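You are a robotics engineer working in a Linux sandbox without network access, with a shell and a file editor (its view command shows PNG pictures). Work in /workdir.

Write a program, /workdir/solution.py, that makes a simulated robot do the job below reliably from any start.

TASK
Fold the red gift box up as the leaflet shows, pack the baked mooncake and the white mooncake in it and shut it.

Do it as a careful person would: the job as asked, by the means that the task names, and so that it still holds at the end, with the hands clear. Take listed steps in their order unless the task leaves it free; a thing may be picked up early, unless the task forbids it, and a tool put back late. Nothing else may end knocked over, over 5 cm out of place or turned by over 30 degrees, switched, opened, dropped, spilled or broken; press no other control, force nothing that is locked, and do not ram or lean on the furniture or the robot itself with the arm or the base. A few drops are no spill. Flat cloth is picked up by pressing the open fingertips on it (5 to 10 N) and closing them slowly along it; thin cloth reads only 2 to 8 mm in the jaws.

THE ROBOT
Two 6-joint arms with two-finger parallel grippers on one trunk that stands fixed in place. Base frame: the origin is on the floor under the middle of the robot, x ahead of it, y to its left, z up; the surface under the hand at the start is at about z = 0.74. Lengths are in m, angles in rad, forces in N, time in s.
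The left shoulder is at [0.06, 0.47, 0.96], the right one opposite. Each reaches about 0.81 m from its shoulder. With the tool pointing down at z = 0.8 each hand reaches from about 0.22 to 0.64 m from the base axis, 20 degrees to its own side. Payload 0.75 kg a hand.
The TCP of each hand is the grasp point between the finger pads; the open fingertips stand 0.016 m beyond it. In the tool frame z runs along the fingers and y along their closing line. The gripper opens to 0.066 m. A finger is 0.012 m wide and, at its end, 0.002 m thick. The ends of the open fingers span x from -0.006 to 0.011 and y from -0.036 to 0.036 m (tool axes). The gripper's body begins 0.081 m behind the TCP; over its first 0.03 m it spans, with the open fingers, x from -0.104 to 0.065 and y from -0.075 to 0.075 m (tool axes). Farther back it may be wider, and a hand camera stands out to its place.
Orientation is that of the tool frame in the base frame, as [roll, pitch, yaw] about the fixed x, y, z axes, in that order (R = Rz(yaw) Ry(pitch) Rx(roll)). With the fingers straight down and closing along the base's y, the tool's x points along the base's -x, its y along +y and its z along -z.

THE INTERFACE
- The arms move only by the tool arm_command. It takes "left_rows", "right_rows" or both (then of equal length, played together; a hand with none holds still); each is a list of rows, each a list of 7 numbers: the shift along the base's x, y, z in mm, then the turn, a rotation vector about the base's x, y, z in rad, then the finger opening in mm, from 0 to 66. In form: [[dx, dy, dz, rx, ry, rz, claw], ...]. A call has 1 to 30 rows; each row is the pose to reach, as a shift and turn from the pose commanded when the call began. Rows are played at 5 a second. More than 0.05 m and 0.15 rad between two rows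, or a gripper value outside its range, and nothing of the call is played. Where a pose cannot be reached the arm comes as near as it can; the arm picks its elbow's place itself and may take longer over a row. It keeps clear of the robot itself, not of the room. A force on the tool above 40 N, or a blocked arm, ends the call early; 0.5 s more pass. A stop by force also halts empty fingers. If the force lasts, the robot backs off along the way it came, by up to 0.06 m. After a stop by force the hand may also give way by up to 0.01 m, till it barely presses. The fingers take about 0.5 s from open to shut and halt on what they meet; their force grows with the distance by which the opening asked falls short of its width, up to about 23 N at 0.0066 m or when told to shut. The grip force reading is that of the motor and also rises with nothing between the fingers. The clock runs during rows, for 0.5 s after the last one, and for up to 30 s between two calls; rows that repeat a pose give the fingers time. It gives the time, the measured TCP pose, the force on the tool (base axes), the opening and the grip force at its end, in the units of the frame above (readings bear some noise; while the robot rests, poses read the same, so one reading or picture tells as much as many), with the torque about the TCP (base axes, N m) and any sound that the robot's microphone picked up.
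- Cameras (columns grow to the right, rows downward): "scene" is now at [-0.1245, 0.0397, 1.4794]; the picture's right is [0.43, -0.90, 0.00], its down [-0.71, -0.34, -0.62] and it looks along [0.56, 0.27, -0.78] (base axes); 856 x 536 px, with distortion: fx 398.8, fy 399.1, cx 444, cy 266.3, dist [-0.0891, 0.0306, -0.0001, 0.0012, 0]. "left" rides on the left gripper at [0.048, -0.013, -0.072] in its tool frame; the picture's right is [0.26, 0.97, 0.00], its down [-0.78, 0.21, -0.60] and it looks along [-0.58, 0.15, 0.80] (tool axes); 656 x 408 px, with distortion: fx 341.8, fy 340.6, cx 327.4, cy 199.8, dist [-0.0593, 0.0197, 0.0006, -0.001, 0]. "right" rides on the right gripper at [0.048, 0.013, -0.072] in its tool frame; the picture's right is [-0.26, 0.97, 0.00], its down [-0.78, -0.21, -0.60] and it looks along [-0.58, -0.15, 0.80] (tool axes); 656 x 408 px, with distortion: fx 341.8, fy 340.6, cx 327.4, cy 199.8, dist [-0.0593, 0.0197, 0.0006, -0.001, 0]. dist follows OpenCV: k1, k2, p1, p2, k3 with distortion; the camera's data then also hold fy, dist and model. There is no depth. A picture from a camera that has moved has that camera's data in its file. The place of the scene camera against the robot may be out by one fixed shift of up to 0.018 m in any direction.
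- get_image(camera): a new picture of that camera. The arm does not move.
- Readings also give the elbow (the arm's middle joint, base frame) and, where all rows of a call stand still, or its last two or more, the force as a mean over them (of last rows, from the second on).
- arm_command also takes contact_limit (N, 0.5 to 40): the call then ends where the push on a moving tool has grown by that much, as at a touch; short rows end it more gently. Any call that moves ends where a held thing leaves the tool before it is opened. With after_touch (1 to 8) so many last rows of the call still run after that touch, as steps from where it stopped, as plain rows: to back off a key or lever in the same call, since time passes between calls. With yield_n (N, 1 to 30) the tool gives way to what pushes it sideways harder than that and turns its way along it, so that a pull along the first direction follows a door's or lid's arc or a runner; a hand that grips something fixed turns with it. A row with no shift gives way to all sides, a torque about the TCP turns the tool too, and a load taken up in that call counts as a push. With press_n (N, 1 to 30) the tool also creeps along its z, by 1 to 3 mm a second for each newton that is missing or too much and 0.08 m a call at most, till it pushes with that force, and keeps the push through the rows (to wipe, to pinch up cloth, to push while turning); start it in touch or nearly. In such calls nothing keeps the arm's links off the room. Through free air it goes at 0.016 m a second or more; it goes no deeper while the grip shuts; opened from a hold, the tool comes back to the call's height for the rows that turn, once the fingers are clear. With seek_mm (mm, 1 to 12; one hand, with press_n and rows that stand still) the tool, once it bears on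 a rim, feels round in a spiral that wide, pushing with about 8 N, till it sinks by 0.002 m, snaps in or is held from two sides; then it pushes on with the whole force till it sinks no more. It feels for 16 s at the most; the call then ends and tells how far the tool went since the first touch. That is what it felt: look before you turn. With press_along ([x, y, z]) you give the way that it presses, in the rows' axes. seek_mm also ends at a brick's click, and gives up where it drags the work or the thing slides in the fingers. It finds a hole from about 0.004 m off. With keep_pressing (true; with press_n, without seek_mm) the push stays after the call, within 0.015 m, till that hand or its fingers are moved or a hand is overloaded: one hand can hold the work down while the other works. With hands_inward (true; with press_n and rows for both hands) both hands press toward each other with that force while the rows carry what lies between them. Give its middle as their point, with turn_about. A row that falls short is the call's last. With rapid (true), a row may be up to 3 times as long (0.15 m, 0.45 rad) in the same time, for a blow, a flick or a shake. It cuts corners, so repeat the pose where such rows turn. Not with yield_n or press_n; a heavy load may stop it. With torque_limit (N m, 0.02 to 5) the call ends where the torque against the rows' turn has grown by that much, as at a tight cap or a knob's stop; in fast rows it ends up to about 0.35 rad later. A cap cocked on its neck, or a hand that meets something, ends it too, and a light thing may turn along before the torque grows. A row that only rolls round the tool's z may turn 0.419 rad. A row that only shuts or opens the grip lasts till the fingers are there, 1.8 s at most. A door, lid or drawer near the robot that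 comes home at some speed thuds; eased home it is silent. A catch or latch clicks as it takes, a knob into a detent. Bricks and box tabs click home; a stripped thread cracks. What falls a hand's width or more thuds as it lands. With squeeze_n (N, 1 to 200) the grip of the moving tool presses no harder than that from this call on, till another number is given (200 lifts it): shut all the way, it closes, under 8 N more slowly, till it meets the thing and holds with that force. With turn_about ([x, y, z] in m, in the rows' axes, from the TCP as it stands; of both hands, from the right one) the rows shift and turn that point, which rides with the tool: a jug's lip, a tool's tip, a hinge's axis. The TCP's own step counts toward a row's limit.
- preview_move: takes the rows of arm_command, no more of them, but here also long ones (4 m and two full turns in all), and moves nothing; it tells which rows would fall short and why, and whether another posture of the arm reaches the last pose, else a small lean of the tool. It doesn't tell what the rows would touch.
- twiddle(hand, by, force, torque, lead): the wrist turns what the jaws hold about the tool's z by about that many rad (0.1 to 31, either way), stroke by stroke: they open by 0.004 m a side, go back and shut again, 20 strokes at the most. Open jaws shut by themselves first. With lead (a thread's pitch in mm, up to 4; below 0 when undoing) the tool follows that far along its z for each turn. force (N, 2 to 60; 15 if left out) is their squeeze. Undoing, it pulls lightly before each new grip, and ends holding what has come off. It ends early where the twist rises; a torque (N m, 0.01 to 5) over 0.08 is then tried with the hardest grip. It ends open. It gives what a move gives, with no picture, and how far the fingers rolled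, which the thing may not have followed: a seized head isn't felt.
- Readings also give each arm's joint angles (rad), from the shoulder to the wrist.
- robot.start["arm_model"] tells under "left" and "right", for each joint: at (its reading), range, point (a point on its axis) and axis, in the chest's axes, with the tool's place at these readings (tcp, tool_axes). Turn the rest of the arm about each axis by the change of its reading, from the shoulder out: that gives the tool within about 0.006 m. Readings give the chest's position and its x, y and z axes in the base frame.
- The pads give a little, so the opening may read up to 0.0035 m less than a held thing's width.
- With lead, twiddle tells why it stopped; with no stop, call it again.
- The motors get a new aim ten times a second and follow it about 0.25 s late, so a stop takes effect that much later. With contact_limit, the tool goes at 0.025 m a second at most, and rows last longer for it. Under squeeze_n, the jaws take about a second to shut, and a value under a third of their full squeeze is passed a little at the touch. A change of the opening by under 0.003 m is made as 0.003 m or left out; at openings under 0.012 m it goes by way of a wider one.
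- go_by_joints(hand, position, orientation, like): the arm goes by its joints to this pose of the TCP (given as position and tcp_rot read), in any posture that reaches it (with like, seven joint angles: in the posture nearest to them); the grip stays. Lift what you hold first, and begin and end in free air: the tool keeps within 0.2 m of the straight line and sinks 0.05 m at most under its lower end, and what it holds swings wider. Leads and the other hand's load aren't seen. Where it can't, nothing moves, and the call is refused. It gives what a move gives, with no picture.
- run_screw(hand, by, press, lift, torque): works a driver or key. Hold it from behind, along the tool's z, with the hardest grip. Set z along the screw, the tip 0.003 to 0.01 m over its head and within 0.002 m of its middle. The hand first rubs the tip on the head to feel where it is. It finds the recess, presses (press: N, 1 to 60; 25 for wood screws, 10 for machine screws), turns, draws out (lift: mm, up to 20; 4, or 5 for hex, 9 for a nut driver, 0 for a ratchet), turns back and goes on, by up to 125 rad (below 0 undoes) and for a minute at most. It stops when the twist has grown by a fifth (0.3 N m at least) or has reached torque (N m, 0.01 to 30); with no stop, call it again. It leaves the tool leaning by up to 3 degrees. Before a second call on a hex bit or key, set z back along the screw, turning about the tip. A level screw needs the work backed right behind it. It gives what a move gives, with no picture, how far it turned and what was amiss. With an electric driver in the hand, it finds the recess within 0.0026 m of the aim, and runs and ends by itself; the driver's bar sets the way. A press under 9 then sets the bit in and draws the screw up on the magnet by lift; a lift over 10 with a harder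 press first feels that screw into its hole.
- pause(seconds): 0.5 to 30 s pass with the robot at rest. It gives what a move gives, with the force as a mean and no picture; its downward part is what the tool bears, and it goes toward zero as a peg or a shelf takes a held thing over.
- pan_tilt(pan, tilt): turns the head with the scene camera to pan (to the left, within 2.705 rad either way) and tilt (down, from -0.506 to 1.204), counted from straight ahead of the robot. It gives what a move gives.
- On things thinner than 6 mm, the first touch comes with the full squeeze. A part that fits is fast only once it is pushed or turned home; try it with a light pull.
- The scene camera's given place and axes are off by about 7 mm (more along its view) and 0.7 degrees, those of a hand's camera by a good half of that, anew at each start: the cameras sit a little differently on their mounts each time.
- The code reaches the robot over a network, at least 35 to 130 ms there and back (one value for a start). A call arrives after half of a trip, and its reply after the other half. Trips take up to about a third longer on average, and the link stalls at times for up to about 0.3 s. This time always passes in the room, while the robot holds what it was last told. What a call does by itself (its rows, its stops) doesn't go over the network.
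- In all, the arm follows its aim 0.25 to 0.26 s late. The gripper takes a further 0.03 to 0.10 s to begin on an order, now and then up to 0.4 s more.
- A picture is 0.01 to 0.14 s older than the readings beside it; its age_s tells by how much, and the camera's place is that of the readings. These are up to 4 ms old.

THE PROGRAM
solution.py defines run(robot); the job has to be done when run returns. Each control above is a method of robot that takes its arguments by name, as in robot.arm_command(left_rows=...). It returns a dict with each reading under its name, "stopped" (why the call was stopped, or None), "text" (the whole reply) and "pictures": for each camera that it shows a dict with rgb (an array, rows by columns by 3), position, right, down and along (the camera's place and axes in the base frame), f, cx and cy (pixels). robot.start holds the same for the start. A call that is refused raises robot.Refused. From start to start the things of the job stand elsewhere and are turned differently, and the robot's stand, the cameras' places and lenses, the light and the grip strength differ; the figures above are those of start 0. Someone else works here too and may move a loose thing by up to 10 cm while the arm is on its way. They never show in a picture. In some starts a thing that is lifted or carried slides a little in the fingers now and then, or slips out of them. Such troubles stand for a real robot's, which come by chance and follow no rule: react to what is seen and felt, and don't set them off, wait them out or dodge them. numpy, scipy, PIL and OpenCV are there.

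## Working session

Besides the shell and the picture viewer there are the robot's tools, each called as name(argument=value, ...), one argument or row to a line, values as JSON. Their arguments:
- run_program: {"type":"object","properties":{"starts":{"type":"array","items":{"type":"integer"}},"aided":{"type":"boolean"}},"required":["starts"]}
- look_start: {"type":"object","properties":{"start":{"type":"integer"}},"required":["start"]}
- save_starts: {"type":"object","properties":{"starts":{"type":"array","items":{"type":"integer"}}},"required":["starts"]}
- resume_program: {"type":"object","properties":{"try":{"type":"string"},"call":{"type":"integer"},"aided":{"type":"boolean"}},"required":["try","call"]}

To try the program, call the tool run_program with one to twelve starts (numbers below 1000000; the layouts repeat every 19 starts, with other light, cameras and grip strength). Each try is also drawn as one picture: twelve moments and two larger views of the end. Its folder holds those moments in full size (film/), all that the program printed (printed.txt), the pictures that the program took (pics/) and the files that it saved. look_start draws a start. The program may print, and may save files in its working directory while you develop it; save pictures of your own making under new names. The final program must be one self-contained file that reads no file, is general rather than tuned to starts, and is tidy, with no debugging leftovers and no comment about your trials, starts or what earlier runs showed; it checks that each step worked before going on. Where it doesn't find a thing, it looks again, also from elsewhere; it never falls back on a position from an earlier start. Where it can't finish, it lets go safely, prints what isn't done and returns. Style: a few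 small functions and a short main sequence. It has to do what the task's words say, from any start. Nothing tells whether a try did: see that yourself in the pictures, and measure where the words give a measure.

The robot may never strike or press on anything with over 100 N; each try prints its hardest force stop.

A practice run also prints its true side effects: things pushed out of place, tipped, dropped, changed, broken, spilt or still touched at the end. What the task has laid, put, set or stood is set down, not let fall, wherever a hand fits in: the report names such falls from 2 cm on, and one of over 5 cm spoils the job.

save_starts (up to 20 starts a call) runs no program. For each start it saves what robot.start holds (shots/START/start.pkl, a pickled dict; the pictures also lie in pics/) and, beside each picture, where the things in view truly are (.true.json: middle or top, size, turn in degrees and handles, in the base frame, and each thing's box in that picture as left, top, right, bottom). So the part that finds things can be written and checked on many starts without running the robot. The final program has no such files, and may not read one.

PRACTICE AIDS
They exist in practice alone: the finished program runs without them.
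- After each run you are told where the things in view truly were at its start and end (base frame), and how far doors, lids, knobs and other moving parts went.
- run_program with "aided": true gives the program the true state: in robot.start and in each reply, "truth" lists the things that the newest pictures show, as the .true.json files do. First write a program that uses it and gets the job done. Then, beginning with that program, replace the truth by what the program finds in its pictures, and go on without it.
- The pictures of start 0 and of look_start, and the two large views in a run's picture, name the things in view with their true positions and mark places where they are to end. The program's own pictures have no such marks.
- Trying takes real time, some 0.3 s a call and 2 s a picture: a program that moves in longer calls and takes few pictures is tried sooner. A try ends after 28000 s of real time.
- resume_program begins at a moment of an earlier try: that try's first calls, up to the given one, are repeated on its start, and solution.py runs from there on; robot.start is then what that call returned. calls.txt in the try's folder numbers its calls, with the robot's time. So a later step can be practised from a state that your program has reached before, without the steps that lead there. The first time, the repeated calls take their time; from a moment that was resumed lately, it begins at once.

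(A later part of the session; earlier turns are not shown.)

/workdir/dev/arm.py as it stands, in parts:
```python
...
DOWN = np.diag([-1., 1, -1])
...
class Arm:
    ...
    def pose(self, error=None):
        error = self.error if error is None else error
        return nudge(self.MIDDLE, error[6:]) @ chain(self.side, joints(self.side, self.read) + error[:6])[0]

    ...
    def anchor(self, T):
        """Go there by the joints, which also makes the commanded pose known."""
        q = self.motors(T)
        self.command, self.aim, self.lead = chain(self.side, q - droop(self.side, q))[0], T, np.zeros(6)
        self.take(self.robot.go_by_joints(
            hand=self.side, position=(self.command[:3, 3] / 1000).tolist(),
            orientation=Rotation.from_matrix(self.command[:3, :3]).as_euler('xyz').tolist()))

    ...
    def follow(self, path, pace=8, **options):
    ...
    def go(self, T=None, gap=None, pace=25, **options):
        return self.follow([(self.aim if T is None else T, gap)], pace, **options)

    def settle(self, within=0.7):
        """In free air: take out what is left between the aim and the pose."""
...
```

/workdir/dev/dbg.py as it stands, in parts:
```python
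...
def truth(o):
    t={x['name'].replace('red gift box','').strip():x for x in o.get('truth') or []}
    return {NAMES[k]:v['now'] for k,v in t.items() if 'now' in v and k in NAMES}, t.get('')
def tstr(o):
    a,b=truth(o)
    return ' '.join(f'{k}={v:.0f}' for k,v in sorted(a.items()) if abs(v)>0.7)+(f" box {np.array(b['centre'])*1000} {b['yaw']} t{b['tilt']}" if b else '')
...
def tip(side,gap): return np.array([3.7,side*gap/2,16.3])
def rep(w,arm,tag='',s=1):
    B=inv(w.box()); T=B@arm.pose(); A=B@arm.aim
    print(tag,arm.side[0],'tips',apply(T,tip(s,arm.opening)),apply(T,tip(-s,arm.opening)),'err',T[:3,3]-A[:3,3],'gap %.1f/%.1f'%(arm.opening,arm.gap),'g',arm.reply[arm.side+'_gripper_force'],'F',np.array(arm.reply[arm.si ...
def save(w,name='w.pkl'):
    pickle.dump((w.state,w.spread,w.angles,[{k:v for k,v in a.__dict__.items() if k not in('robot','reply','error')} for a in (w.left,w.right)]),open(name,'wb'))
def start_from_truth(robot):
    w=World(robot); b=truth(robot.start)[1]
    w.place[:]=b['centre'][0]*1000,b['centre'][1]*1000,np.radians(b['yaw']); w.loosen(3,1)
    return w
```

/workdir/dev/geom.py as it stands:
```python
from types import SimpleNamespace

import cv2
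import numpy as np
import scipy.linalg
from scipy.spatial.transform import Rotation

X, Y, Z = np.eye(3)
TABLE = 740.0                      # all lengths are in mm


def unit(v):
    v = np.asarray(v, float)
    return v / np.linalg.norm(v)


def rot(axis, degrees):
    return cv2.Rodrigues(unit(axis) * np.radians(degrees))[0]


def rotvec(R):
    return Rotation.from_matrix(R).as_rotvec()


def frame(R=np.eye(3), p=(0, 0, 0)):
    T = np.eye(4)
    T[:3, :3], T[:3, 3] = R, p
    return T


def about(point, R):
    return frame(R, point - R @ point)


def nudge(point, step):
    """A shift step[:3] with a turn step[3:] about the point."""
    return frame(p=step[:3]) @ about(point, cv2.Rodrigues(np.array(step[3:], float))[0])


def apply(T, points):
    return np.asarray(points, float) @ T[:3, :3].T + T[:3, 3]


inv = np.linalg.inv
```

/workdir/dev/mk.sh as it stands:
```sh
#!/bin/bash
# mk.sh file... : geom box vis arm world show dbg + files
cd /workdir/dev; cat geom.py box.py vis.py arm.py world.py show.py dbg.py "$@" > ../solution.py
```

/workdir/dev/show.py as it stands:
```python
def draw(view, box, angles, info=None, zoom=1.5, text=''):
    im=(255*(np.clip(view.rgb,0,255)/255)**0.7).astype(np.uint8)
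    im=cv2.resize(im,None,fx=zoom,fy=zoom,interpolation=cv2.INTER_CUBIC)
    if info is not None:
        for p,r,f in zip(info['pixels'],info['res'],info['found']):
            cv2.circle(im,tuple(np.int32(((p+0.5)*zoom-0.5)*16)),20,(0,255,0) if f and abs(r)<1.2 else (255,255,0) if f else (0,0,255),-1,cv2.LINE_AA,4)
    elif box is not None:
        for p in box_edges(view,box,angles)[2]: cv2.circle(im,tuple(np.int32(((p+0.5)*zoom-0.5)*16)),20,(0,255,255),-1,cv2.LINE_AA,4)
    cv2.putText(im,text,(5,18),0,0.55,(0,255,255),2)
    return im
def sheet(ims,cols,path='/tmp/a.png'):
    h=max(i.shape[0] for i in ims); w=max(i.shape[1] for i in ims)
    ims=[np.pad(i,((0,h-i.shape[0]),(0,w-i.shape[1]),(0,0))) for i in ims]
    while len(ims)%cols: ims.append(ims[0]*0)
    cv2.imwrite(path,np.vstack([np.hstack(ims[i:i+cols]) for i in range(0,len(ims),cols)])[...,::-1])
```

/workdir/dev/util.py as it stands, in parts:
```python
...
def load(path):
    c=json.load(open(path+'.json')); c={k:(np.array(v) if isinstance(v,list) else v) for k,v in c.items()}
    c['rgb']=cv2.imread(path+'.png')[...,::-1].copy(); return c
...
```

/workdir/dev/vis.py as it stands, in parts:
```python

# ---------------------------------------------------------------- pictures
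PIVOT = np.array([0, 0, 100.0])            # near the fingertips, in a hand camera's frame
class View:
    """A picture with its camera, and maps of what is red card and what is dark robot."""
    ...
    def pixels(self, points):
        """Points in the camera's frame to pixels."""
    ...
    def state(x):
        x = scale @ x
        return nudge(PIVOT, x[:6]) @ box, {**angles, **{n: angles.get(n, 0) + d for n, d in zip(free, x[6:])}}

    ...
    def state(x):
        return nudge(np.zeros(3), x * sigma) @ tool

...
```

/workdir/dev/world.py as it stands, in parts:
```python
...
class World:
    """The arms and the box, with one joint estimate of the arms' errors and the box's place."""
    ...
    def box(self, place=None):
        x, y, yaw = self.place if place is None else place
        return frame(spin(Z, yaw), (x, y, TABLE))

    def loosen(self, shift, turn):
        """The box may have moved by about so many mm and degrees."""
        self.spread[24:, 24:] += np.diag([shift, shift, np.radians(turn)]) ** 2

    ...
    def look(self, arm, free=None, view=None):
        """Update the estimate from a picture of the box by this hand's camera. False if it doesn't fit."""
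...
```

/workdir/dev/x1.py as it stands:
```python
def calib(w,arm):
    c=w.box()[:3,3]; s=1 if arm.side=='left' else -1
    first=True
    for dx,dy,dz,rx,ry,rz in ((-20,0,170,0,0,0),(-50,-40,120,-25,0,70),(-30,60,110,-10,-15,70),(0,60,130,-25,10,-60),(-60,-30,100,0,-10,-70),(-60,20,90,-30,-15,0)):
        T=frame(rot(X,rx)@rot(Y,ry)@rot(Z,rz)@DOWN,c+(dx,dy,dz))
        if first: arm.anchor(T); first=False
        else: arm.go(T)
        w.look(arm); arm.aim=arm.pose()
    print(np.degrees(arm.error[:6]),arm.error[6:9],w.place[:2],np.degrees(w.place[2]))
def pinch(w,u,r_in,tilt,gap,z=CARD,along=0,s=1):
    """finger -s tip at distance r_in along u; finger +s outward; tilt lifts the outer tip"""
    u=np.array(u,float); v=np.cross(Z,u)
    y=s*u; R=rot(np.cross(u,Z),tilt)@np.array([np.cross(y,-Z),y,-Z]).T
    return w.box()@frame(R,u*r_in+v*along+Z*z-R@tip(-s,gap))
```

View /tmp/a.png

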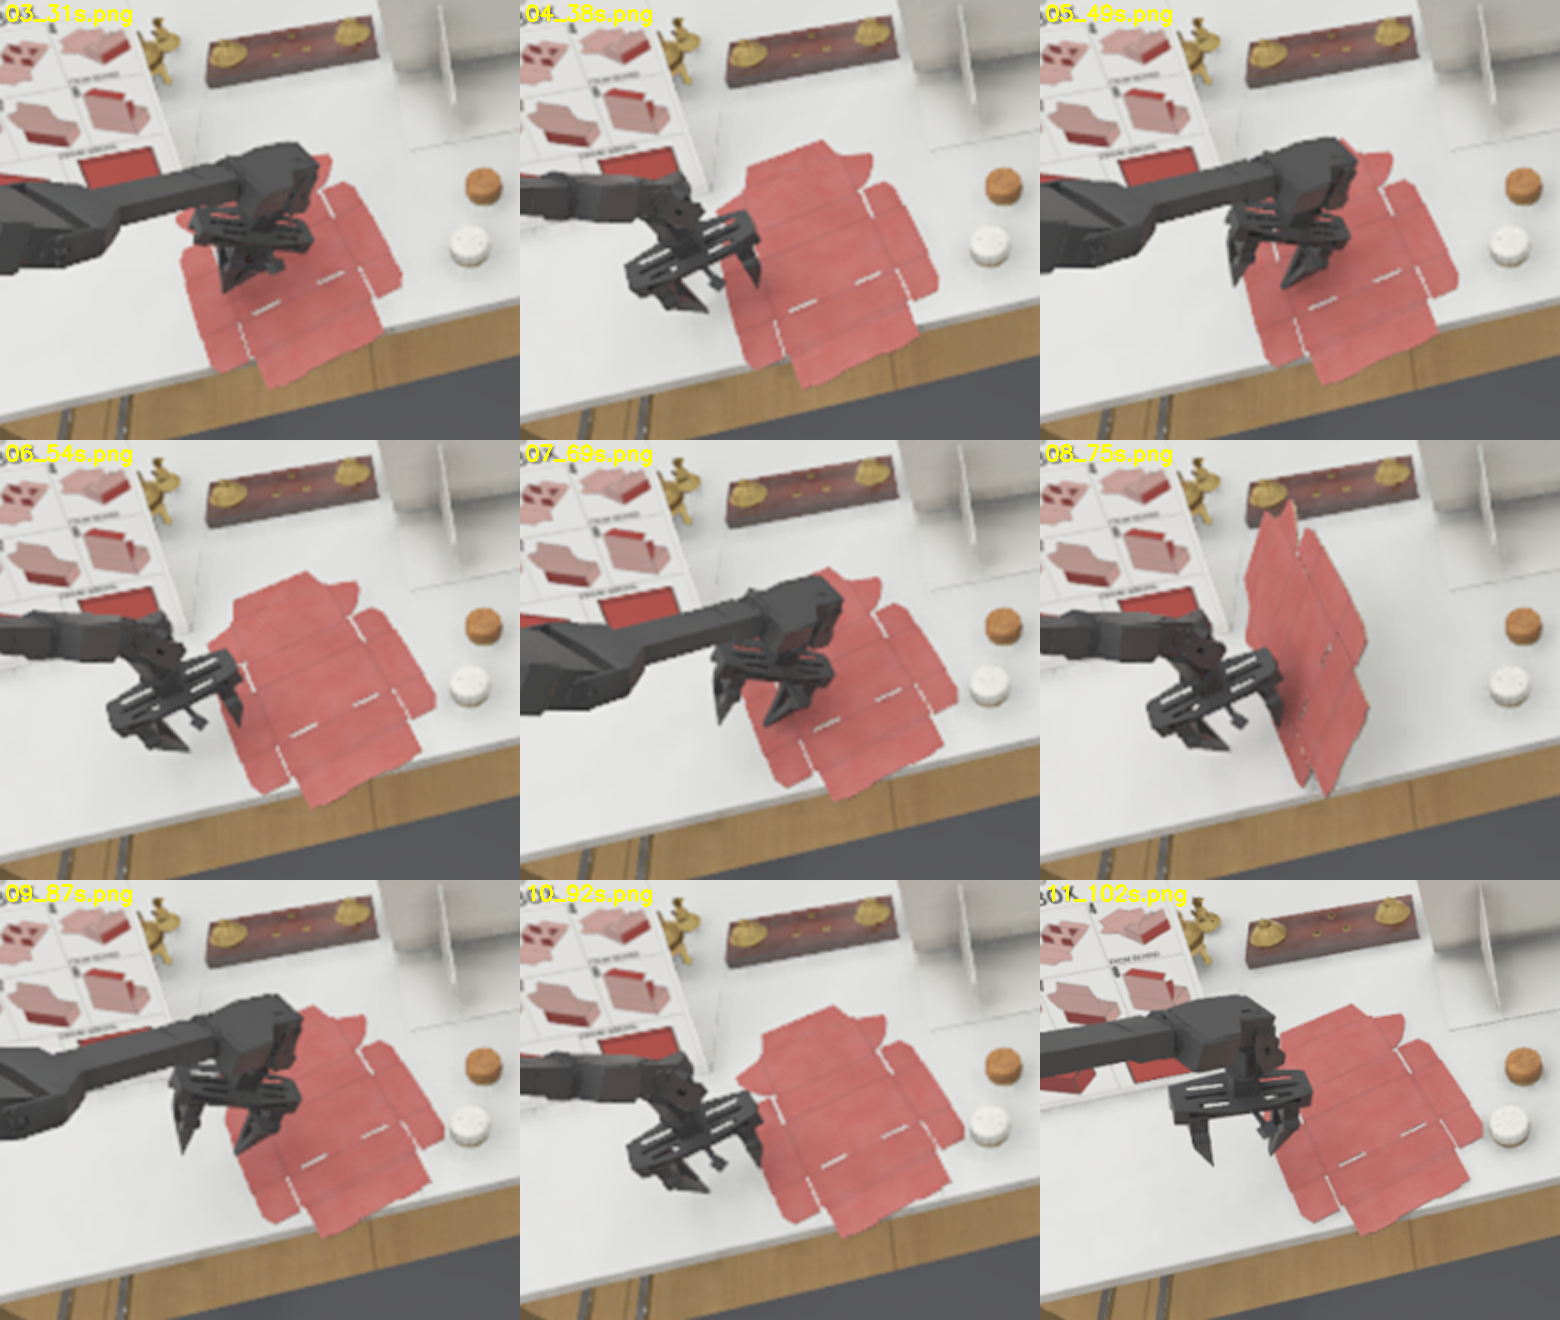

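```bash
cd /workdir; cat > dev/e12.py <<'E'
def run(robot):
    r=robot.get_image(camera='scene'); print(tstr(r))
    for i in range(3):
        r=robot.arm_command(left_rows=[[0,0,15,0,0,0,66]]); print(r['left_position'],tstr(r))
        robot.get_image(camera='scene'); robot.get_image(camera='left')
    print(tstr(robot.pause(seconds=1)))
E
dev/mk.sh x1.py e12.py
```

```text
(no output)
```

resume_program(
  try="021_start15",
  call=46,
  aided=true,
)

```text
start 15: the program ran to its end; ended at 74 s after 11 calls; force stops 0; side effects: gift box left side is still touched; picture: runs/022_start15/film.png
truly, at the start (base frame, m): red gift box middle [0.422, 0.168, 0.741], turned -74.0 degrees; baked mooncake middle [0.483, -0.116, 0.755], turned 177.0 degrees; red gift box inside top [0.423, 0.168, 0.743], turned -74.0 degrees; white mooncake middle [0.385, -0.075, 0.755], turned 59.0 degrees; red gift box right front ear middle [0.377, 0.043, 0.741], turned to -0.0 degrees (shut 90.0, open 0.0); red gift box left side middle [0.391, 0.271, 0.741], turned to -0.0 degrees (shut 90.0, open 0.0); red gift box left front ear middle [0.317, 0.249, 0.741], turned to -0.0 degrees (shut 90.0, open 0.0); red gift box left back ear middle [0.465, 0.292, 0.741], turned to 0.0 degrees (shut 90.0, open 0.0); red gift box right side middle [0.452, 0.065, 0.741], turned to -0.0 degrees (shut 90.0, open 0.0); red gift box front wall middle [0.347, 0.146, 0.741], turned to -0.0 degrees (shut 90.0, open 0.0); red gift box back wall middle [0.496, 0.19, 0.741], turned to -0.0 degrees (shut 90.0, open 0.0); red gift box wall top middle [0.32, 0.138, 0.741], turned to -0.0 degrees (shut 90.0, open 0.0); red gift box left lid wing middle [0.54, 0.301, 0.741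], turned to 0.0 degrees (shut 90.0, open 0.0); red gift box inner wall middle [0.292, 0.13, 0.741], turned to -0.0 degrees (shut 90.0, open 0.0); red gift box right back ear middle [0.525, 0.087, 0.741], turned to 0.0 degrees (shut 90.0, open 0.0); red gift box lid middle [0.565, 0.21, 0.741], turned to -0.0 degrees (shut 90.0, open 0.0)
truly, at the end (base frame, m): red gift box middle [0.444, 0.11, 0.757], turned -73.0 degrees; baked mooncake middle [0.483, -0.116, 0.755], turned 177.0 degrees; red gift box inside top [0.446, 0.111, 0.758], turned -73.0 degrees; white mooncake middle [0.385, -0.075, 0.755], turned 59.0 degrees; red gift box left side middle [0.413, 0.213, 0.757], turned to -2.6 degrees (shut 90.0, open 0.0); red gift box left back ear middle [0.486, 0.235, 0.759], turned to 0.9 degrees (shut 90.0, open 0.0); red gift box left front ear middle [0.339, 0.19, 0.757], turned to 0.8 degrees (shut 90.0, open 0.0); red gift box back wall middle [0.518, 0.133, 0.757], turned to -0.6 degrees (shut 90.0, open 0.0); red gift box front wall middle [0.37, 0.088, 0.756], turned to 0.2 degrees (shut 90.0, open 0.0); red gift box left lid wing middle [0.561, 0.245, 0.759], turned to 0.3 degrees (shut 90.0, open 0.0); red gift box wall top middle [0.343, 0.079, 0.756], turned to 0.3 degrees (shut 90.0, open 0.0); red gift box inner wall middle [0.315, 0.071, 0.756], turned to 0.2 degrees (shut 90.0, open 0.0); red gift box lid middle [0.587, 0.154, 0.757], turned to -0.1 degrees (shut 90.0, open 0.0); red gift box right side middle [0.476, 0.008, 0.755], turned to -0.0 degrees (shut 90.0, open 0.0); red gift box right back ear middle [0.549, 0.031, 0.756], turned to 0.1 degrees (shut 90.0, open 0.0); red gift box right front ear middle [0.402, -0.015, 0.754], turned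 to 0.3 degrees (shut 90.0, open 0.0)
truly, parts that move: red gift box right front ear turns from 90 (shut) to 0 (open) degrees: -0 at the start, -0.5 to 0.3 on the way, 0.3 at the end; red gift box left side turns from 90 (shut) to 0 (open) degrees: -0 at the start, -2.9 to 1.3 on the way, -2.6 at the end; red gift box left front ear turns from 90 (shut) to 0 (open) degrees: -0 at the start, -0 to 0.8 on the way, 0.8 at the end; red gift box left back ear turns from 90 (shut) to 0 (open) degrees: 0 at the start, 0 to 0.9 on the way, 0.9 at the end; red gift box right side turns from 90 (shut) to 0 (open) degrees: -0 at the start, -0.1 to 0.3 on the way, -0 at the end; red gift box front wall turns from 90 (shut) to 0 (open) degrees: -0 at the start, -0.1 to 0.6 on the way, 0.2 at the end; red gift box back wall turns from 90 (shut) to 0 (open) degrees: -0 at the start, -0.6 to 0.1 on the way, -0.6 at the end; red gift box wall top turns from 90 (shut) to 0 (open) degrees: -0 at the start, -0.5 to 0.3 on the way, 0.3 at the end
bear-=1 fear-=1 box [446. 118. 742.] -73.0 t0
[0.4052, 0.2337, 0.7701] bear-=1 fear-=1 box [446. 117. 742.] -73.0 t0
[0.4023, 0.2301, 0.7718] bear-=1 fear-=1 side-=-2 box [443. 113. 743.] -73.0 t0
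[0.4032, 0.2278, 0.7864] bear-=1 fear-=1 side-=-3 box [445. 111. 757.] -73.0 t1
bear-=1 fear-=1 side-=-3 box [444. 110. 757.] -73.0 t1
```

```bash
cd /workdir; ls runs/022_start15/pics | grep png; python3 - <<'E'
import cv2,glob,numpy as np
f=sorted(glob.glob('runs/022_start15/pics/*left.png'))[-3:]
g=sorted(glob.glob('runs/022_start15/pics/*scene.png'))[-3:]
a=np.hstack([cv2.imread(x) for x in f]); b=np.hstack([cv2.resize(cv2.imread(x)[170:374,130:458],None,fx=2,fy=2,interpolation=cv2.INTER_CUBIC) for x in g])
cv2.imwrite('/tmp/a.png',(255*(np.vstack([a,b])/255)**0.7).astype(np.uint8))
E
```

```text
059_scene.png
061_scene.png
062_left.png
064_scene.png
065_left.png
067_scene.png
068_left.png
```

View /tmp/a.png

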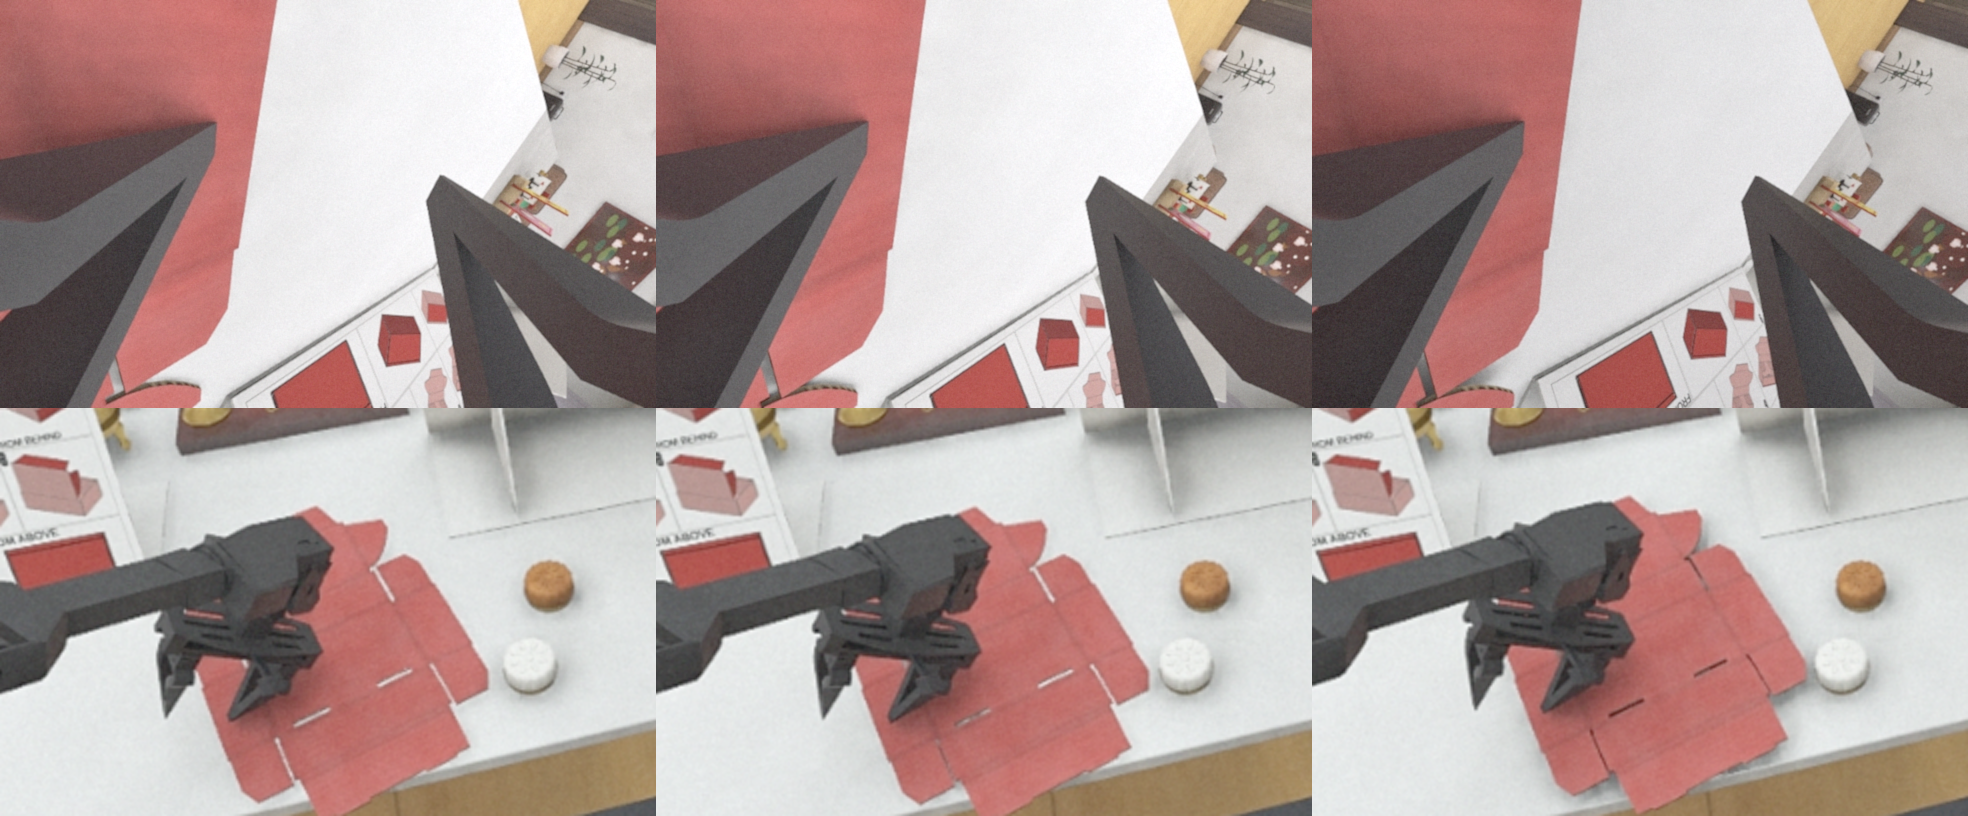

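```bash
cd /workdir; cat > /tmp/t.py <<'E'
import pickle,sys
exec(open('/workdir/dev/geom.py').read()+open('/workdir/dev/box.py').read()+open('/workdir/dev/vis.py').read())
ims=[]
import json
P=json.load(open('/workdir/dev/trueposes.json'))
for s in range(19):
    st=pickle.load(open(f'/workdir/shots/{s}/start.pkl','rb')); v=View(st['pictures']['scene'])
    xs,ys=np.meshgrid(np.arange(900,50,-3.),np.arange(750,-500,-3.),indexing='ij')
    p=v.pixels(apply(inv(v.pose),np.stack([xs,ys,xs*0+740],-1)))
    im=cv2.remap(st['pictures']['scene']['rgb'],np.float32(p),None,cv2.INTER_LINEAR)
    im=(255*(im/255)**0.8).astype(np.uint8)
    for x in range(100,900,100): cv2.line(im,(0,(900-x)//3),(500,(900-x)//3),(0,160,255),1); cv2.putText(im,str(x),(0,(900-x)//3),0,0.35,(0,255,255),1)
    for y in range(-400,750,200): cv2.line(im,((750-y)//3,0),((750-y)//3,300),(0,160,255) if y else (0,255,0),1)
    cv2.putText(im,str(s),(30,25),0,0.9,(255,255,0),2); ims.append(im)
ims.append(ims[0]*0)
cv2.imwrite('/tmp/a.png',np.vstack([np.hstack(ims[i:i+4]) for i in range(0,20,4)])[...,::-1])
E
python3 /tmp/t.py
```

```text
(no output)
```

View /tmp/a.png

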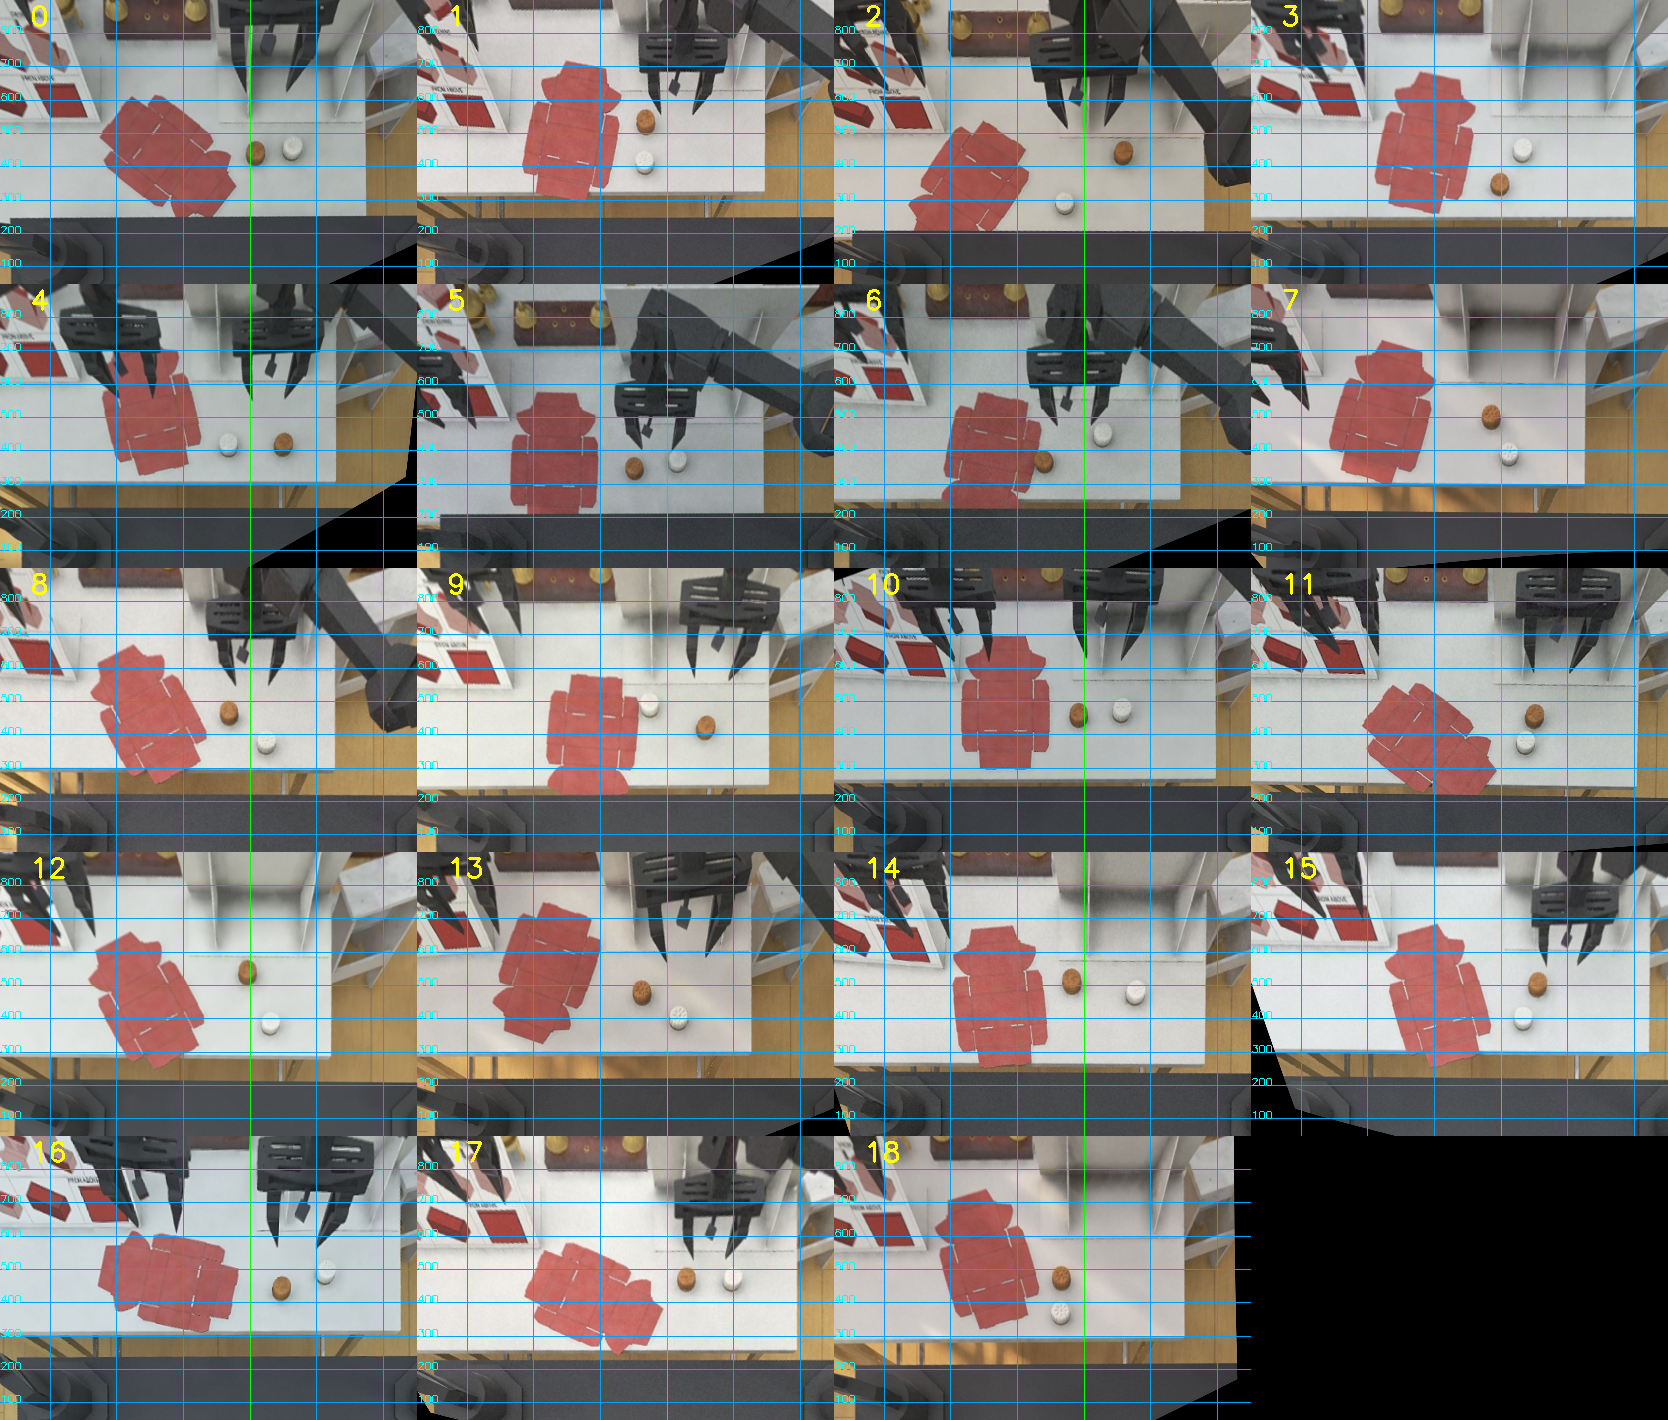

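```bash
cd /workdir; cat > dev/e13.py <<'E'
def run(robot):
    w=start_from_truth(robot); a=w.left
    w.right.anchor(frame(DOWN,(300,-300,950)))
    global DEBUG
    DEBUG=lambda *a:None
    calib(w,a)
    u=(-1,0,0); s=1
    y=w.box()[:3,:3]@np.array(u)*s
    def st():
        T=inv(w.box())@a.pose(); p=apply(T,tip(s,a.opening));q=apply(T,tip(-s,a.opening)); A,b=truth(a.reply)
        return '(in %.1f %.1f out %.1f %.1f g%.1f %.1f b%.0f t%d|%.1f)'%(-q[0],q[2],-p[0],p[2],a.opening,a.reply['left_gripper_force'],(np.array(b['centre'])*1000-w.box()[:3,3])@w.box()[:3,0],b['tilt'],A.get('side-',-9))
    s=-1
    a.go(pinch(w,u,60,5,66,40,s=s),66); w.look(a)
    a.go(pinch(w,u,60,5,66,-1,s=s),pace=8); a.go(frame(p=(-35,0,0))@a.aim,pace=6); a.go(frame(p=(0,0,50))@a.aim); w.place[0]-=35; w.loosen(6,3); print(w.look(a),st())
    a.go(pinch(w,u,73,-8,66,15,s=s),pace=10); w.look(a); a.settle()
    d=-2
    a.go(pinch(w,u,73,-8,66,d,s=s),pace=3); print(st())
    a.go(pinch(w,u,73,-8,59,d,s=s),59,pace=3); print(st())
    last=-8
    for t,g in ((4,56),(14,53),(24,50),(34,44),(44,38),(44,25),(44,14)):
        a.follow([(pinch(w,u,73,x,g,d,s=s),None) for x in np.linspace(last,t,4)[1:]],6) if 0 else None
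        a.go(pinch(w,u,73,t,g,d,s=s),g,pace=5); line=st()
        a.go(pinch(w,u,73,-8,59,d,s=s),59,pace=5); print(t,line,'back',st())
    robot.get_image(camera='scene'); print(tstr(robot.pause(seconds=10)))
E
dev/mk.sh x1.py e13.py
```

```text
(no output)
```

run_program(
  starts=[16],
  aided=true,
)

```text
start 16: the program ran to its end; ended at 84 s after 39 calls; force stops 0; side effects: gift box left side is still touched; picture: runs/023_start16/film.png
truly, at the start (base frame, m): red gift box middle [0.441, 0.205, 0.741], turned -12.0 degrees; baked mooncake middle [0.414, -0.09, 0.755], turned -27.0 degrees; red gift box inside top [0.441, 0.207, 0.743], turned -12.0 degrees; white mooncake middle [0.461, -0.22, 0.755], turned -89.0 degrees; red gift box left front ear middle [0.32, 0.152, 0.741], turned to -0.0 degrees (shut 90.0, open 0.0); red gift box left side middle [0.336, 0.228, 0.741], turned to -0.0 degrees (shut 90.0, open 0.0); red gift box front wall middle [0.425, 0.13, 0.741], turned to -0.0 degrees (shut 90.0, open 0.0); red gift box wall top middle [0.419, 0.102, 0.741], turned to -0.0 degrees (shut 90.0, open 0.0); red gift box inner wall middle [0.413, 0.074, 0.741], turned to -0.0 degrees (shut 90.0, open 0.0); red gift box left back ear middle [0.353, 0.303, 0.741], turned to 0.0 degrees (shut 90.0, open 0.0); red gift box back wall middle [0.457, 0.281, 0.741], turned to -0.0 degrees (shut 90.0, open 0.0); red gift box left lid wing middle [0.381, 0.373, 0.741], turned to 0.0 degrees (shut 90.0, open 0.0); red gift box right front ear middle [0.529, 0.107, 0.741], turned to -0.0 degrees (shut 90.0, open 0.0); red gift box right side middle [0.546, 0.183, 0.741], turned to -0.0 degrees (shut 90.0, open 0.0); red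 gift box lid middle [0.473, 0.351, 0.741], turned to -0.0 degrees (shut 90.0, open 0.0); red gift box right back ear middle [0.562, 0.258, 0.741], turned to 0.0 degrees (shut 90.0, open 0.0)
truly, at the end (base frame, m): red gift box middle [0.428, 0.195, 0.741], turned -13.0 degrees; baked mooncake middle [0.414, -0.09, 0.755], turned -27.0 degrees; red gift box inside top [0.428, 0.197, 0.743], turned -13.0 degrees; white mooncake middle [0.461, -0.22, 0.755], turned -89.0 degrees; red gift box left side middle [0.324, 0.22, 0.745], turned to 8.0 degrees (shut 90.0, open 0.0); red gift box left front ear middle [0.306, 0.144, 0.745], turned to 0.2 degrees (shut 90.0, open 0.0); red gift box left back ear middle [0.342, 0.294, 0.745], turned to 0.1 degrees (shut 90.0, open 0.0); red gift box front wall middle [0.41, 0.12, 0.742], turned to 0.7 degrees (shut 90.0, open 0.0); red gift box back wall middle [0.446, 0.27, 0.741], turned to 0.0 degrees (shut 90.0, open 0.0); red gift box left lid wing middle [0.371, 0.364, 0.742], turned to 1.3 degrees (shut 90.0, open 0.0); red gift box wall top middle [0.404, 0.092, 0.742], turned to 0.0 degrees (shut 90.0, open 0.0); red gift box inner wall middle [0.397, 0.064, 0.743], turned to -0.0 degrees (shut 90.0, open 0.0); red gift box lid middle [0.462, 0.341, 0.742], turned to 0.2 degrees (shut 90.0, open 0.0); red gift box right side middle [0.532, 0.171, 0.742], turned to 0.2 degrees (shut 90.0, open 0.0); red gift box right front ear middle [0.514, 0.095, 0.742], turned to 0.2 degrees (shut 90.0, open 0.0); red gift box right back ear middle [0.55, 0.246, 0.742], turned to 0.1 degrees (shut 90.0, open 0.0)
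truly, parts that move: red gift box left front ear turns from 90 (shut) to 0 (open) degrees: -0 at the start, -0 to 0.2 on the way, 0.2 at the end; red gift box left side turns from 90 (shut) to 0 (open) degrees: -0 at the start, -0.4 to 52.5 on the way, 8 at the end; red gift box front wall turns from 90 (shut) to 0 (open) degrees: -0 at the start, -0 to 0.7 on the way, 0.7 at the end; red gift box wall top turns from 90 (shut) to 0 (open) degrees: -0 at the start, -0 to -0 on the way, 0 at the end; red gift box inner wall turns from 90 (shut) to 0 (open) degrees: -0 at the start, -0 to -0 on the way, -0 at the end; red gift box left back ear turns from 90 (shut) to 0 (open) degrees: 0 at the start, 0 to 0.1 on the way, 0.1 at the end; red gift box back wall turns from 90 (shut) to 0 (open) degrees: -0 at the start, -0.3 to 0.2 on the way, 0 at the end; red gift box left lid wing turns from 90 (shut) to 0 (open) degrees: 0 at the start, 0 to 1.3 on the way, 1.3 at the end
[ 0.1  0.2 -0.3  0.2  1.8  5.5] [ 4.4 -0.8 -1. ] [440.2 205.1] -11.9543732926657
True (in 66.4 49.1 out 132.2 54.9 g66.0 0.1 b0 t0|0.0)
(in 72.5 1.4 out 137.3 -8.1 g65.5 0.0 b1 t0|0.0)
(in 72.0 1.5 out 130.4 -6.8 g59.0 0.0 b2 t0|0.1)
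4 (in 70.5 1.4 out 127.9 4.9 g57.5 3.7 b4 t0|9.2) back (in 69.6 1.7 out 129.0 -7.4 g60.1 0.3 b6 t0|0.0)
14 (in 70.8 1.8 out 122.7 14.2 g53.3 0.1 b5 t0|0.0) back (in 70.8 2.8 out 129.0 -5.9 g58.8 0.2 b5 t0|-0.4)
24 (in 71.6 2.0 out 118.5 22.5 g51.2 0.1 b7 t0|0.1) back (in 70.3 1.7 out 128.4 -7.1 g58.8 1.0 b8 t0|0.1)
34 (in 71.9 2.6 out 107.4 26.1 g42.6 0.0 b7 t0|0.1) back (in 70.8 1.6 out 127.7 -7.0 g57.5 1.2 b8 t0|0.1)
44 (in 71.4 3.1 out 98.9 29.3 g38.0 0.0 b8 t0|0.1) back (in 70.8 1.4 out 127.8 -7.0 g57.7 0.9 b8 t0|0.1)
44 (in 70.9 12.8 out 95.5 37.2 g34.6 27.6 b19 t0|52.5) back (in 68.6 2.4 out 127.5 -6.7 g59.5 0.5 b21 t1|7.6)
44 (in 74.5 3.5 out 84.1 12.8 g13.3 0.0 b15 t0|7.5) back (in 70.5 2.4 out 128.8 -6.5 g59.0 0.6 b19 t0|6.1)
side-=8 wing-=1 box [428. 195. 741.] -13.0 t0
```

```bash
cd /workdir; cat > dev/e14.py <<'E'
def run(robot):
    w=start_from_truth(robot); a=w.left
    w.right.anchor(frame(DOWN,(300,-300,950)))
    global DEBUG
    DEBUG=lambda *a:None
    calib(w,a)
    u=(-1,0,0); s=-1
    def st():
        T=inv(w.box())@a.pose(); p=apply(T,tip(s,a.opening));q=apply(T,tip(-s,a.opening)); A,b=truth(a.reply)
        return '(in %.0f %.0f out %.0f %.0f g%.1f %.1fN b%.0f t%d|%.1f)'%(-q[0],q[2],-p[0],p[2],a.opening,a.reply['left_gripper_force'],(np.array(b['centre'])*1000-w.box()[:3,3])@w.box()[:3,0],b['tilt'],A.get('side-',-9))
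    a.go(pinch(w,u,60,5,66,40,s=s),66); w.look(a)
    a.go(pinch(w,u,60,5,66,-1,s=s),pace=8); a.go(frame(p=(-45,0,0))@a.aim,pace=6); a.go(frame(p=(0,0,50))@a.aim); w.place[0]-=45; w.loosen(6,3); print(w.look(a),st())
    a.go(pinch(w,u,74,-20,66,30,s=s),pace=10); w.look(a); a.settle()
    d=-2
    def go(t,g,r=74): a.go(pinch(w,u,r,t,g,d,s=s),g,pace=5); print(t,st())
    go(-20,66); go(-20,54); go(-20,51); go(-12,51); go(-4,51); go(3,48); go(3,42); go(3,33); go(3,24); go(3,15); go(3,9)
    go(3,66)
    go(3,9); go(20,9); go(20,66); go(20,9); go(40,9); go(40,66); go(40,9); robot.pause(seconds=10); go(40,66)
    robot.get_image(camera='scene'); print(tstr(robot.pause(seconds=20)))
    save(w)
E
dev/mk.sh x1.py e14.py
```

```text
(no output)
```

run_program(
  starts=[16],
  aided=true,
)

```text
start 16: the program ran to its end; ended at 98 s after 47 calls; force stops 0; side effects: gift box left side is still touched; picture: runs/024_start16/film.png
truly, at the start (base frame, m): red gift box middle [0.441, 0.205, 0.741], turned -12.0 degrees; baked mooncake middle [0.414, -0.09, 0.755], turned -27.0 degrees; red gift box inside top [0.441, 0.207, 0.743], turned -12.0 degrees; white mooncake middle [0.461, -0.22, 0.755], turned -89.0 degrees; red gift box left front ear middle [0.32, 0.152, 0.741], turned to -0.0 degrees (shut 90.0, open 0.0); red gift box left side middle [0.336, 0.228, 0.741], turned to -0.0 degrees (shut 90.0, open 0.0); red gift box front wall middle [0.425, 0.13, 0.741], turned to -0.0 degrees (shut 90.0, open 0.0); red gift box wall top middle [0.419, 0.102, 0.741], turned to -0.0 degrees (shut 90.0, open 0.0); red gift box inner wall middle [0.413, 0.074, 0.741], turned to -0.0 degrees (shut 90.0, open 0.0); red gift box left back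 ear middle [0.353, 0.303, 0.741], turned to 0.0 degrees (shut 90.0, open 0.0); red gift box back wall middle [0.457, 0.281, 0.741], turned to -0.0 degrees (shut 90.0, open 0.0); red gift box left lid wing middle [0.381, 0.373, 0.741], turned to 0.0 degrees (shut 90.0, open 0.0); red gift box right front ear middle [0.529, 0.107, 0.741], turned to -0.0 degrees (shut 90.0, open 0.0); red gift box right side middle [0.546, 0.183, 0.741], turned to -0.0 degrees (shut 90.0, open 0.0); red gift box lid middle [0.473, 0.351, 0.741], turned to -0.0 degrees (shut 90.0, open 0.0); red gift box right back ear middle [0.562, 0.258, 0.741], turned to 0.0 degrees (shut 90.0, open 0.0)
truly, at the end (base frame, m): red gift box middle [0.46, 0.197, 0.745], turned -7.0 degrees; baked mooncake middle [0.414, -0.09, 0.755], turned -27.0 degrees; red gift box inside top [0.46, 0.198, 0.746], turned -7.0 degrees; white mooncake middle [0.461, -0.22, 0.755], turned -89.0 degrees; red gift box left side middle [0.354, 0.21, 0.742], turned to 4.1 degrees (shut 90.0, open 0.0); red gift box left back ear middle [0.363, 0.286, 0.742], turned to 0.4 degrees (shut 90.0, open 0.0); red gift box left front ear middle [0.344, 0.133, 0.742], turned to 0.1 degrees (shut 90.0, open 0.0); red gift box left lid wing middle [0.385, 0.359, 0.742], turned to 1.5 degrees (shut 90.0, open 0.0); red gift box back wall middle [0.47, 0.273, 0.745], turned to 0.3 degrees (shut 90.0, open 0.0); red gift box front wall middle [0.45, 0.12, 0.745], turned to 0.5 degrees (shut 90.0, open 0.0); red gift box wall top middle [0.447, 0.091, 0.745], turned to -0.0 degrees (shut 90.0, open 0.0); red gift box inner wall middle [0.443, 0.063, 0.746], turned to -0.0 degrees (shut 90.0, open 0.0); red gift box lid middle [0.479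, 0.345, 0.745], turned to 0.1 degrees (shut 90.0, open 0.0); red gift box right side middle [0.566, 0.183, 0.75], turned to 0.2 degrees (shut 90.0, open 0.0); red gift box lid flap middle [0.487, 0.412, 0.746], turned to -0.0 degrees (shut 90.0, open 0.0); red gift box right back ear middle [0.576, 0.259, 0.75], turned to 0.2 degrees (shut 90.0, open 0.0)
truly, parts that move: red gift box left front ear turns from 90 (shut) to 0 (open) degrees: -0 at the start, -0 to 0.1 on the way, 0.1 at the end; red gift box left side turns from 90 (shut) to 0 (open) degrees: -0 at the start, -0 to 31.9 on the way, 4.1 at the end; red gift box front wall turns from 90 (shut) to 0 (open) degrees: -0 at the start, -0 to 0.5 on the way, 0.5 at the end; red gift box wall top turns from 90 (shut) to 0 (open) degrees: -0 at the start, -0 to -0 on the way, -0 at the end; red gift box inner wall turns from 90 (shut) to 0 (open) degrees: -0 at the start, -0 to -0 on the way, -0 at the end; red gift box left back ear turns from 90 (shut) to 0 (open) degrees: 0 at the start, 0 to 0.5 on the way, 0.4 at the end; red gift box back wall turns from 90 (shut) to 0 (open) degrees: -0 at the start, -0 to 1 on the way, 0.3 at the end; red gift box left lid wing turns from 90 (shut) to 0 (open) degrees: 0 at the start, 0 to 1.5 on the way, 1.5 at the end
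[ 0.1  0.2 -0.1  0.1  1.8  5.5] [ 5.2 -1.3 -0.5] [440.  205.2] -11.905594624664387
True (in 67 49 out 133 55 g66.0 0.1N b0 t0|0.0)
-20 (in 72 1 out 134 -22 g66.0 0.0N b2 t0|0.1)
-20 (in 72 2 out 123 -17 g54.1 0.0N b2 t0|0.2)
-20 (in 72 2 out 121 -17 g52.5 4.2N b3 t0|0.9)
-12 (in 71 2 out 122 -10 g51.5 1.3N b6 t0|7.6)
-4 (in 71 2 out 123 -3 g52.0 2.3N b6 t0|14.1)
3 (in 72 2 out 122 4 g50.2 6.8N b7 t0|21.9)
3 (in 73 4 out 113 6 g39.5 10.8N b15 t0|24.7)
3 (in 68 6 out 103 7 g35.6 5.6N b24 t0|25.9)
3 (in 65 9 out 95 10 g29.9 17.3N b30 t0|29.4)
3 (in 62 10 out 90 11 g27.8 28.7N b35 t0|30.8)
3 (in 58 11 out 84 12 g26.5 29.1N b40 t0|31.9)
3 (in 68 4 out 134 6 g65.8 0.4N b33 t0|7.1)
3 (in 71 3 out 79 3 g8.6 0.1N b50 t3|5.1)
20 (in 70 4 out 78 7 g8.6 0.1N b51 t3|5.2)
20 (in 68 3 out 131 25 g66.0 0.1N b50 t4|4.8)
20 (in 70 4 out 78 6 g8.3 0.0N b56 t3|4.9)
40 (in 69 4 out 76 9 g8.3 0.0N b56 t4|4.9)
40 (in 69 3 out 120 45 g65.8 0.0N b55 t4|4.1)
40 (in 70 4 out 77 10 g9.1 0.0N b58 t4|4.9)
40 (in 68 3 out 119 44 g65.8 0.0N b58 t4|4.1)
side-=4 wing-=2 box [460. 197. 745.] -7.0 t2
```

```bash
cd /workdir; cat >> dev/x1.py <<'E'
def push(w,u,r,z,tilt,gap=66,along=0,s=1):
    u=np.array(u,float); v=np.cross(Z,u)
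    y=s*u; R=rot(np.cross(u,Z),tilt)@np.array([np.cross(y,-Z),y,-Z]).T
    return w.box()@frame(R,u*r+v*along+Z*z-R@tip(s,gap))
def load(robot,path):
    w=World(robot); st,w.spread,w.angles,arms=pickle.load(open(path,'rb')); w.state[:]=st
    for a,d in zip((w.left,w.right),arms): a.__dict__.update(d)
    return w
def quiet():
    global DEBUG
    DEBUG=lambda *a:None
E
cat > dev/e15.py <<'E'
def run(robot):
    w=start_from_truth(robot); a=w.left; b=w.right
    b.anchor(frame(DOWN,(300,-300,950)))
    quiet()
    calib(w,a)
    u=(-1,0,0); s=-1
    a.go(pinch(w,u,40,5,66,40,s=s),66); w.look(a)
    a.go(pinch(w,u,40,5,66,-1,s=s),pace=8); a.go(frame(p=(-50,-75,0))@a.aim,pace=10); a.go(frame(p=(0,0,50))@a.aim); w.place[:2]-=(50,75); w.loosen(8,4); print(w.look(a),w.place)
    a.go(frame(DOWN,(350,380,880)))
    RR=rot(Z,57)@rot(Y,-45)@DOWN
    for z,R in ((130,rot(Z,57)@rot(Y,-25)@DOWN),(90,rot(Z,57)@rot(Y,-35)@rot(Z,40)@DOWN),(50,RR)):
        b.go(frame(R,apply(w.box(),(20,-30,z))-R@tip(0,0))); w.look(b); b.aim=b.pose()
    b.go(frame(RR,apply(w.box(),(20,-30,25))-RR@tip(0,0)),0)
    b.go(frame(RR,apply(w.box(),(20,-30,-8))-RR@tip(0,0)),0,pace=5); rep(w,b,'hold')
    t=-20
    a.go(push(w,u,140,40,t,along=-20,s=s),66); w.loosen(2,1); w.look(a)
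    a.go(push(w,u,135,-18,t,along=-20,s=s),66,pace=8)
    def arc(th,d=15):
        # the flap's edge lies d mm up the finger's face; past 65 degrees the tip pushes the face
        if th<65: e=np.array([81.5+50.5*np.cos(np.radians(th)),1.5+50.5*np.sin(np.radians(th))])-d*np.array([np.cos(np.radians(65)),np.sin(np.radians(65))])
        else: e=np.array([81.5,1.5])+(50.5-d)*np.array([np.cos(np.radians(th)),np.sin(np.radians(th))])
        return push(w,u,e[0],e[1],t,along=-20,s=s)
    def st():
        T=inv(w.box())@a.pose(); p=apply(T,tip(s,a.opening)); A,bb=truth(a.reply)
        return '(%.0f %.0f b%.0f t%d|%.1f)'%(-p[0],p[2],(np.array(bb['centre'])*1000-w.box()[:3,3])@w.box()[:3,0],bb['tilt'],A.get('side-',-9))
    for top in (20,30,45,60,75,90,105,120,135):
        a.follow([(arc(th),None) for th in range(5,top+1,5)],8); line=st()
        a.follow([(frame(p=w.box()[:3,0]*-(8 if th<top-9 else 0))@arc(th),None) for th in range(top-5,-1,-10)]+[(push(w,u,140,-14,t,along=-20,s=s),None)],12); print(top,line,st())
    print(tstr(robot.pause(seconds=20)))
    save(w)
E
dev/mk.sh x1.py e15.py
```

```text
(no output)
```

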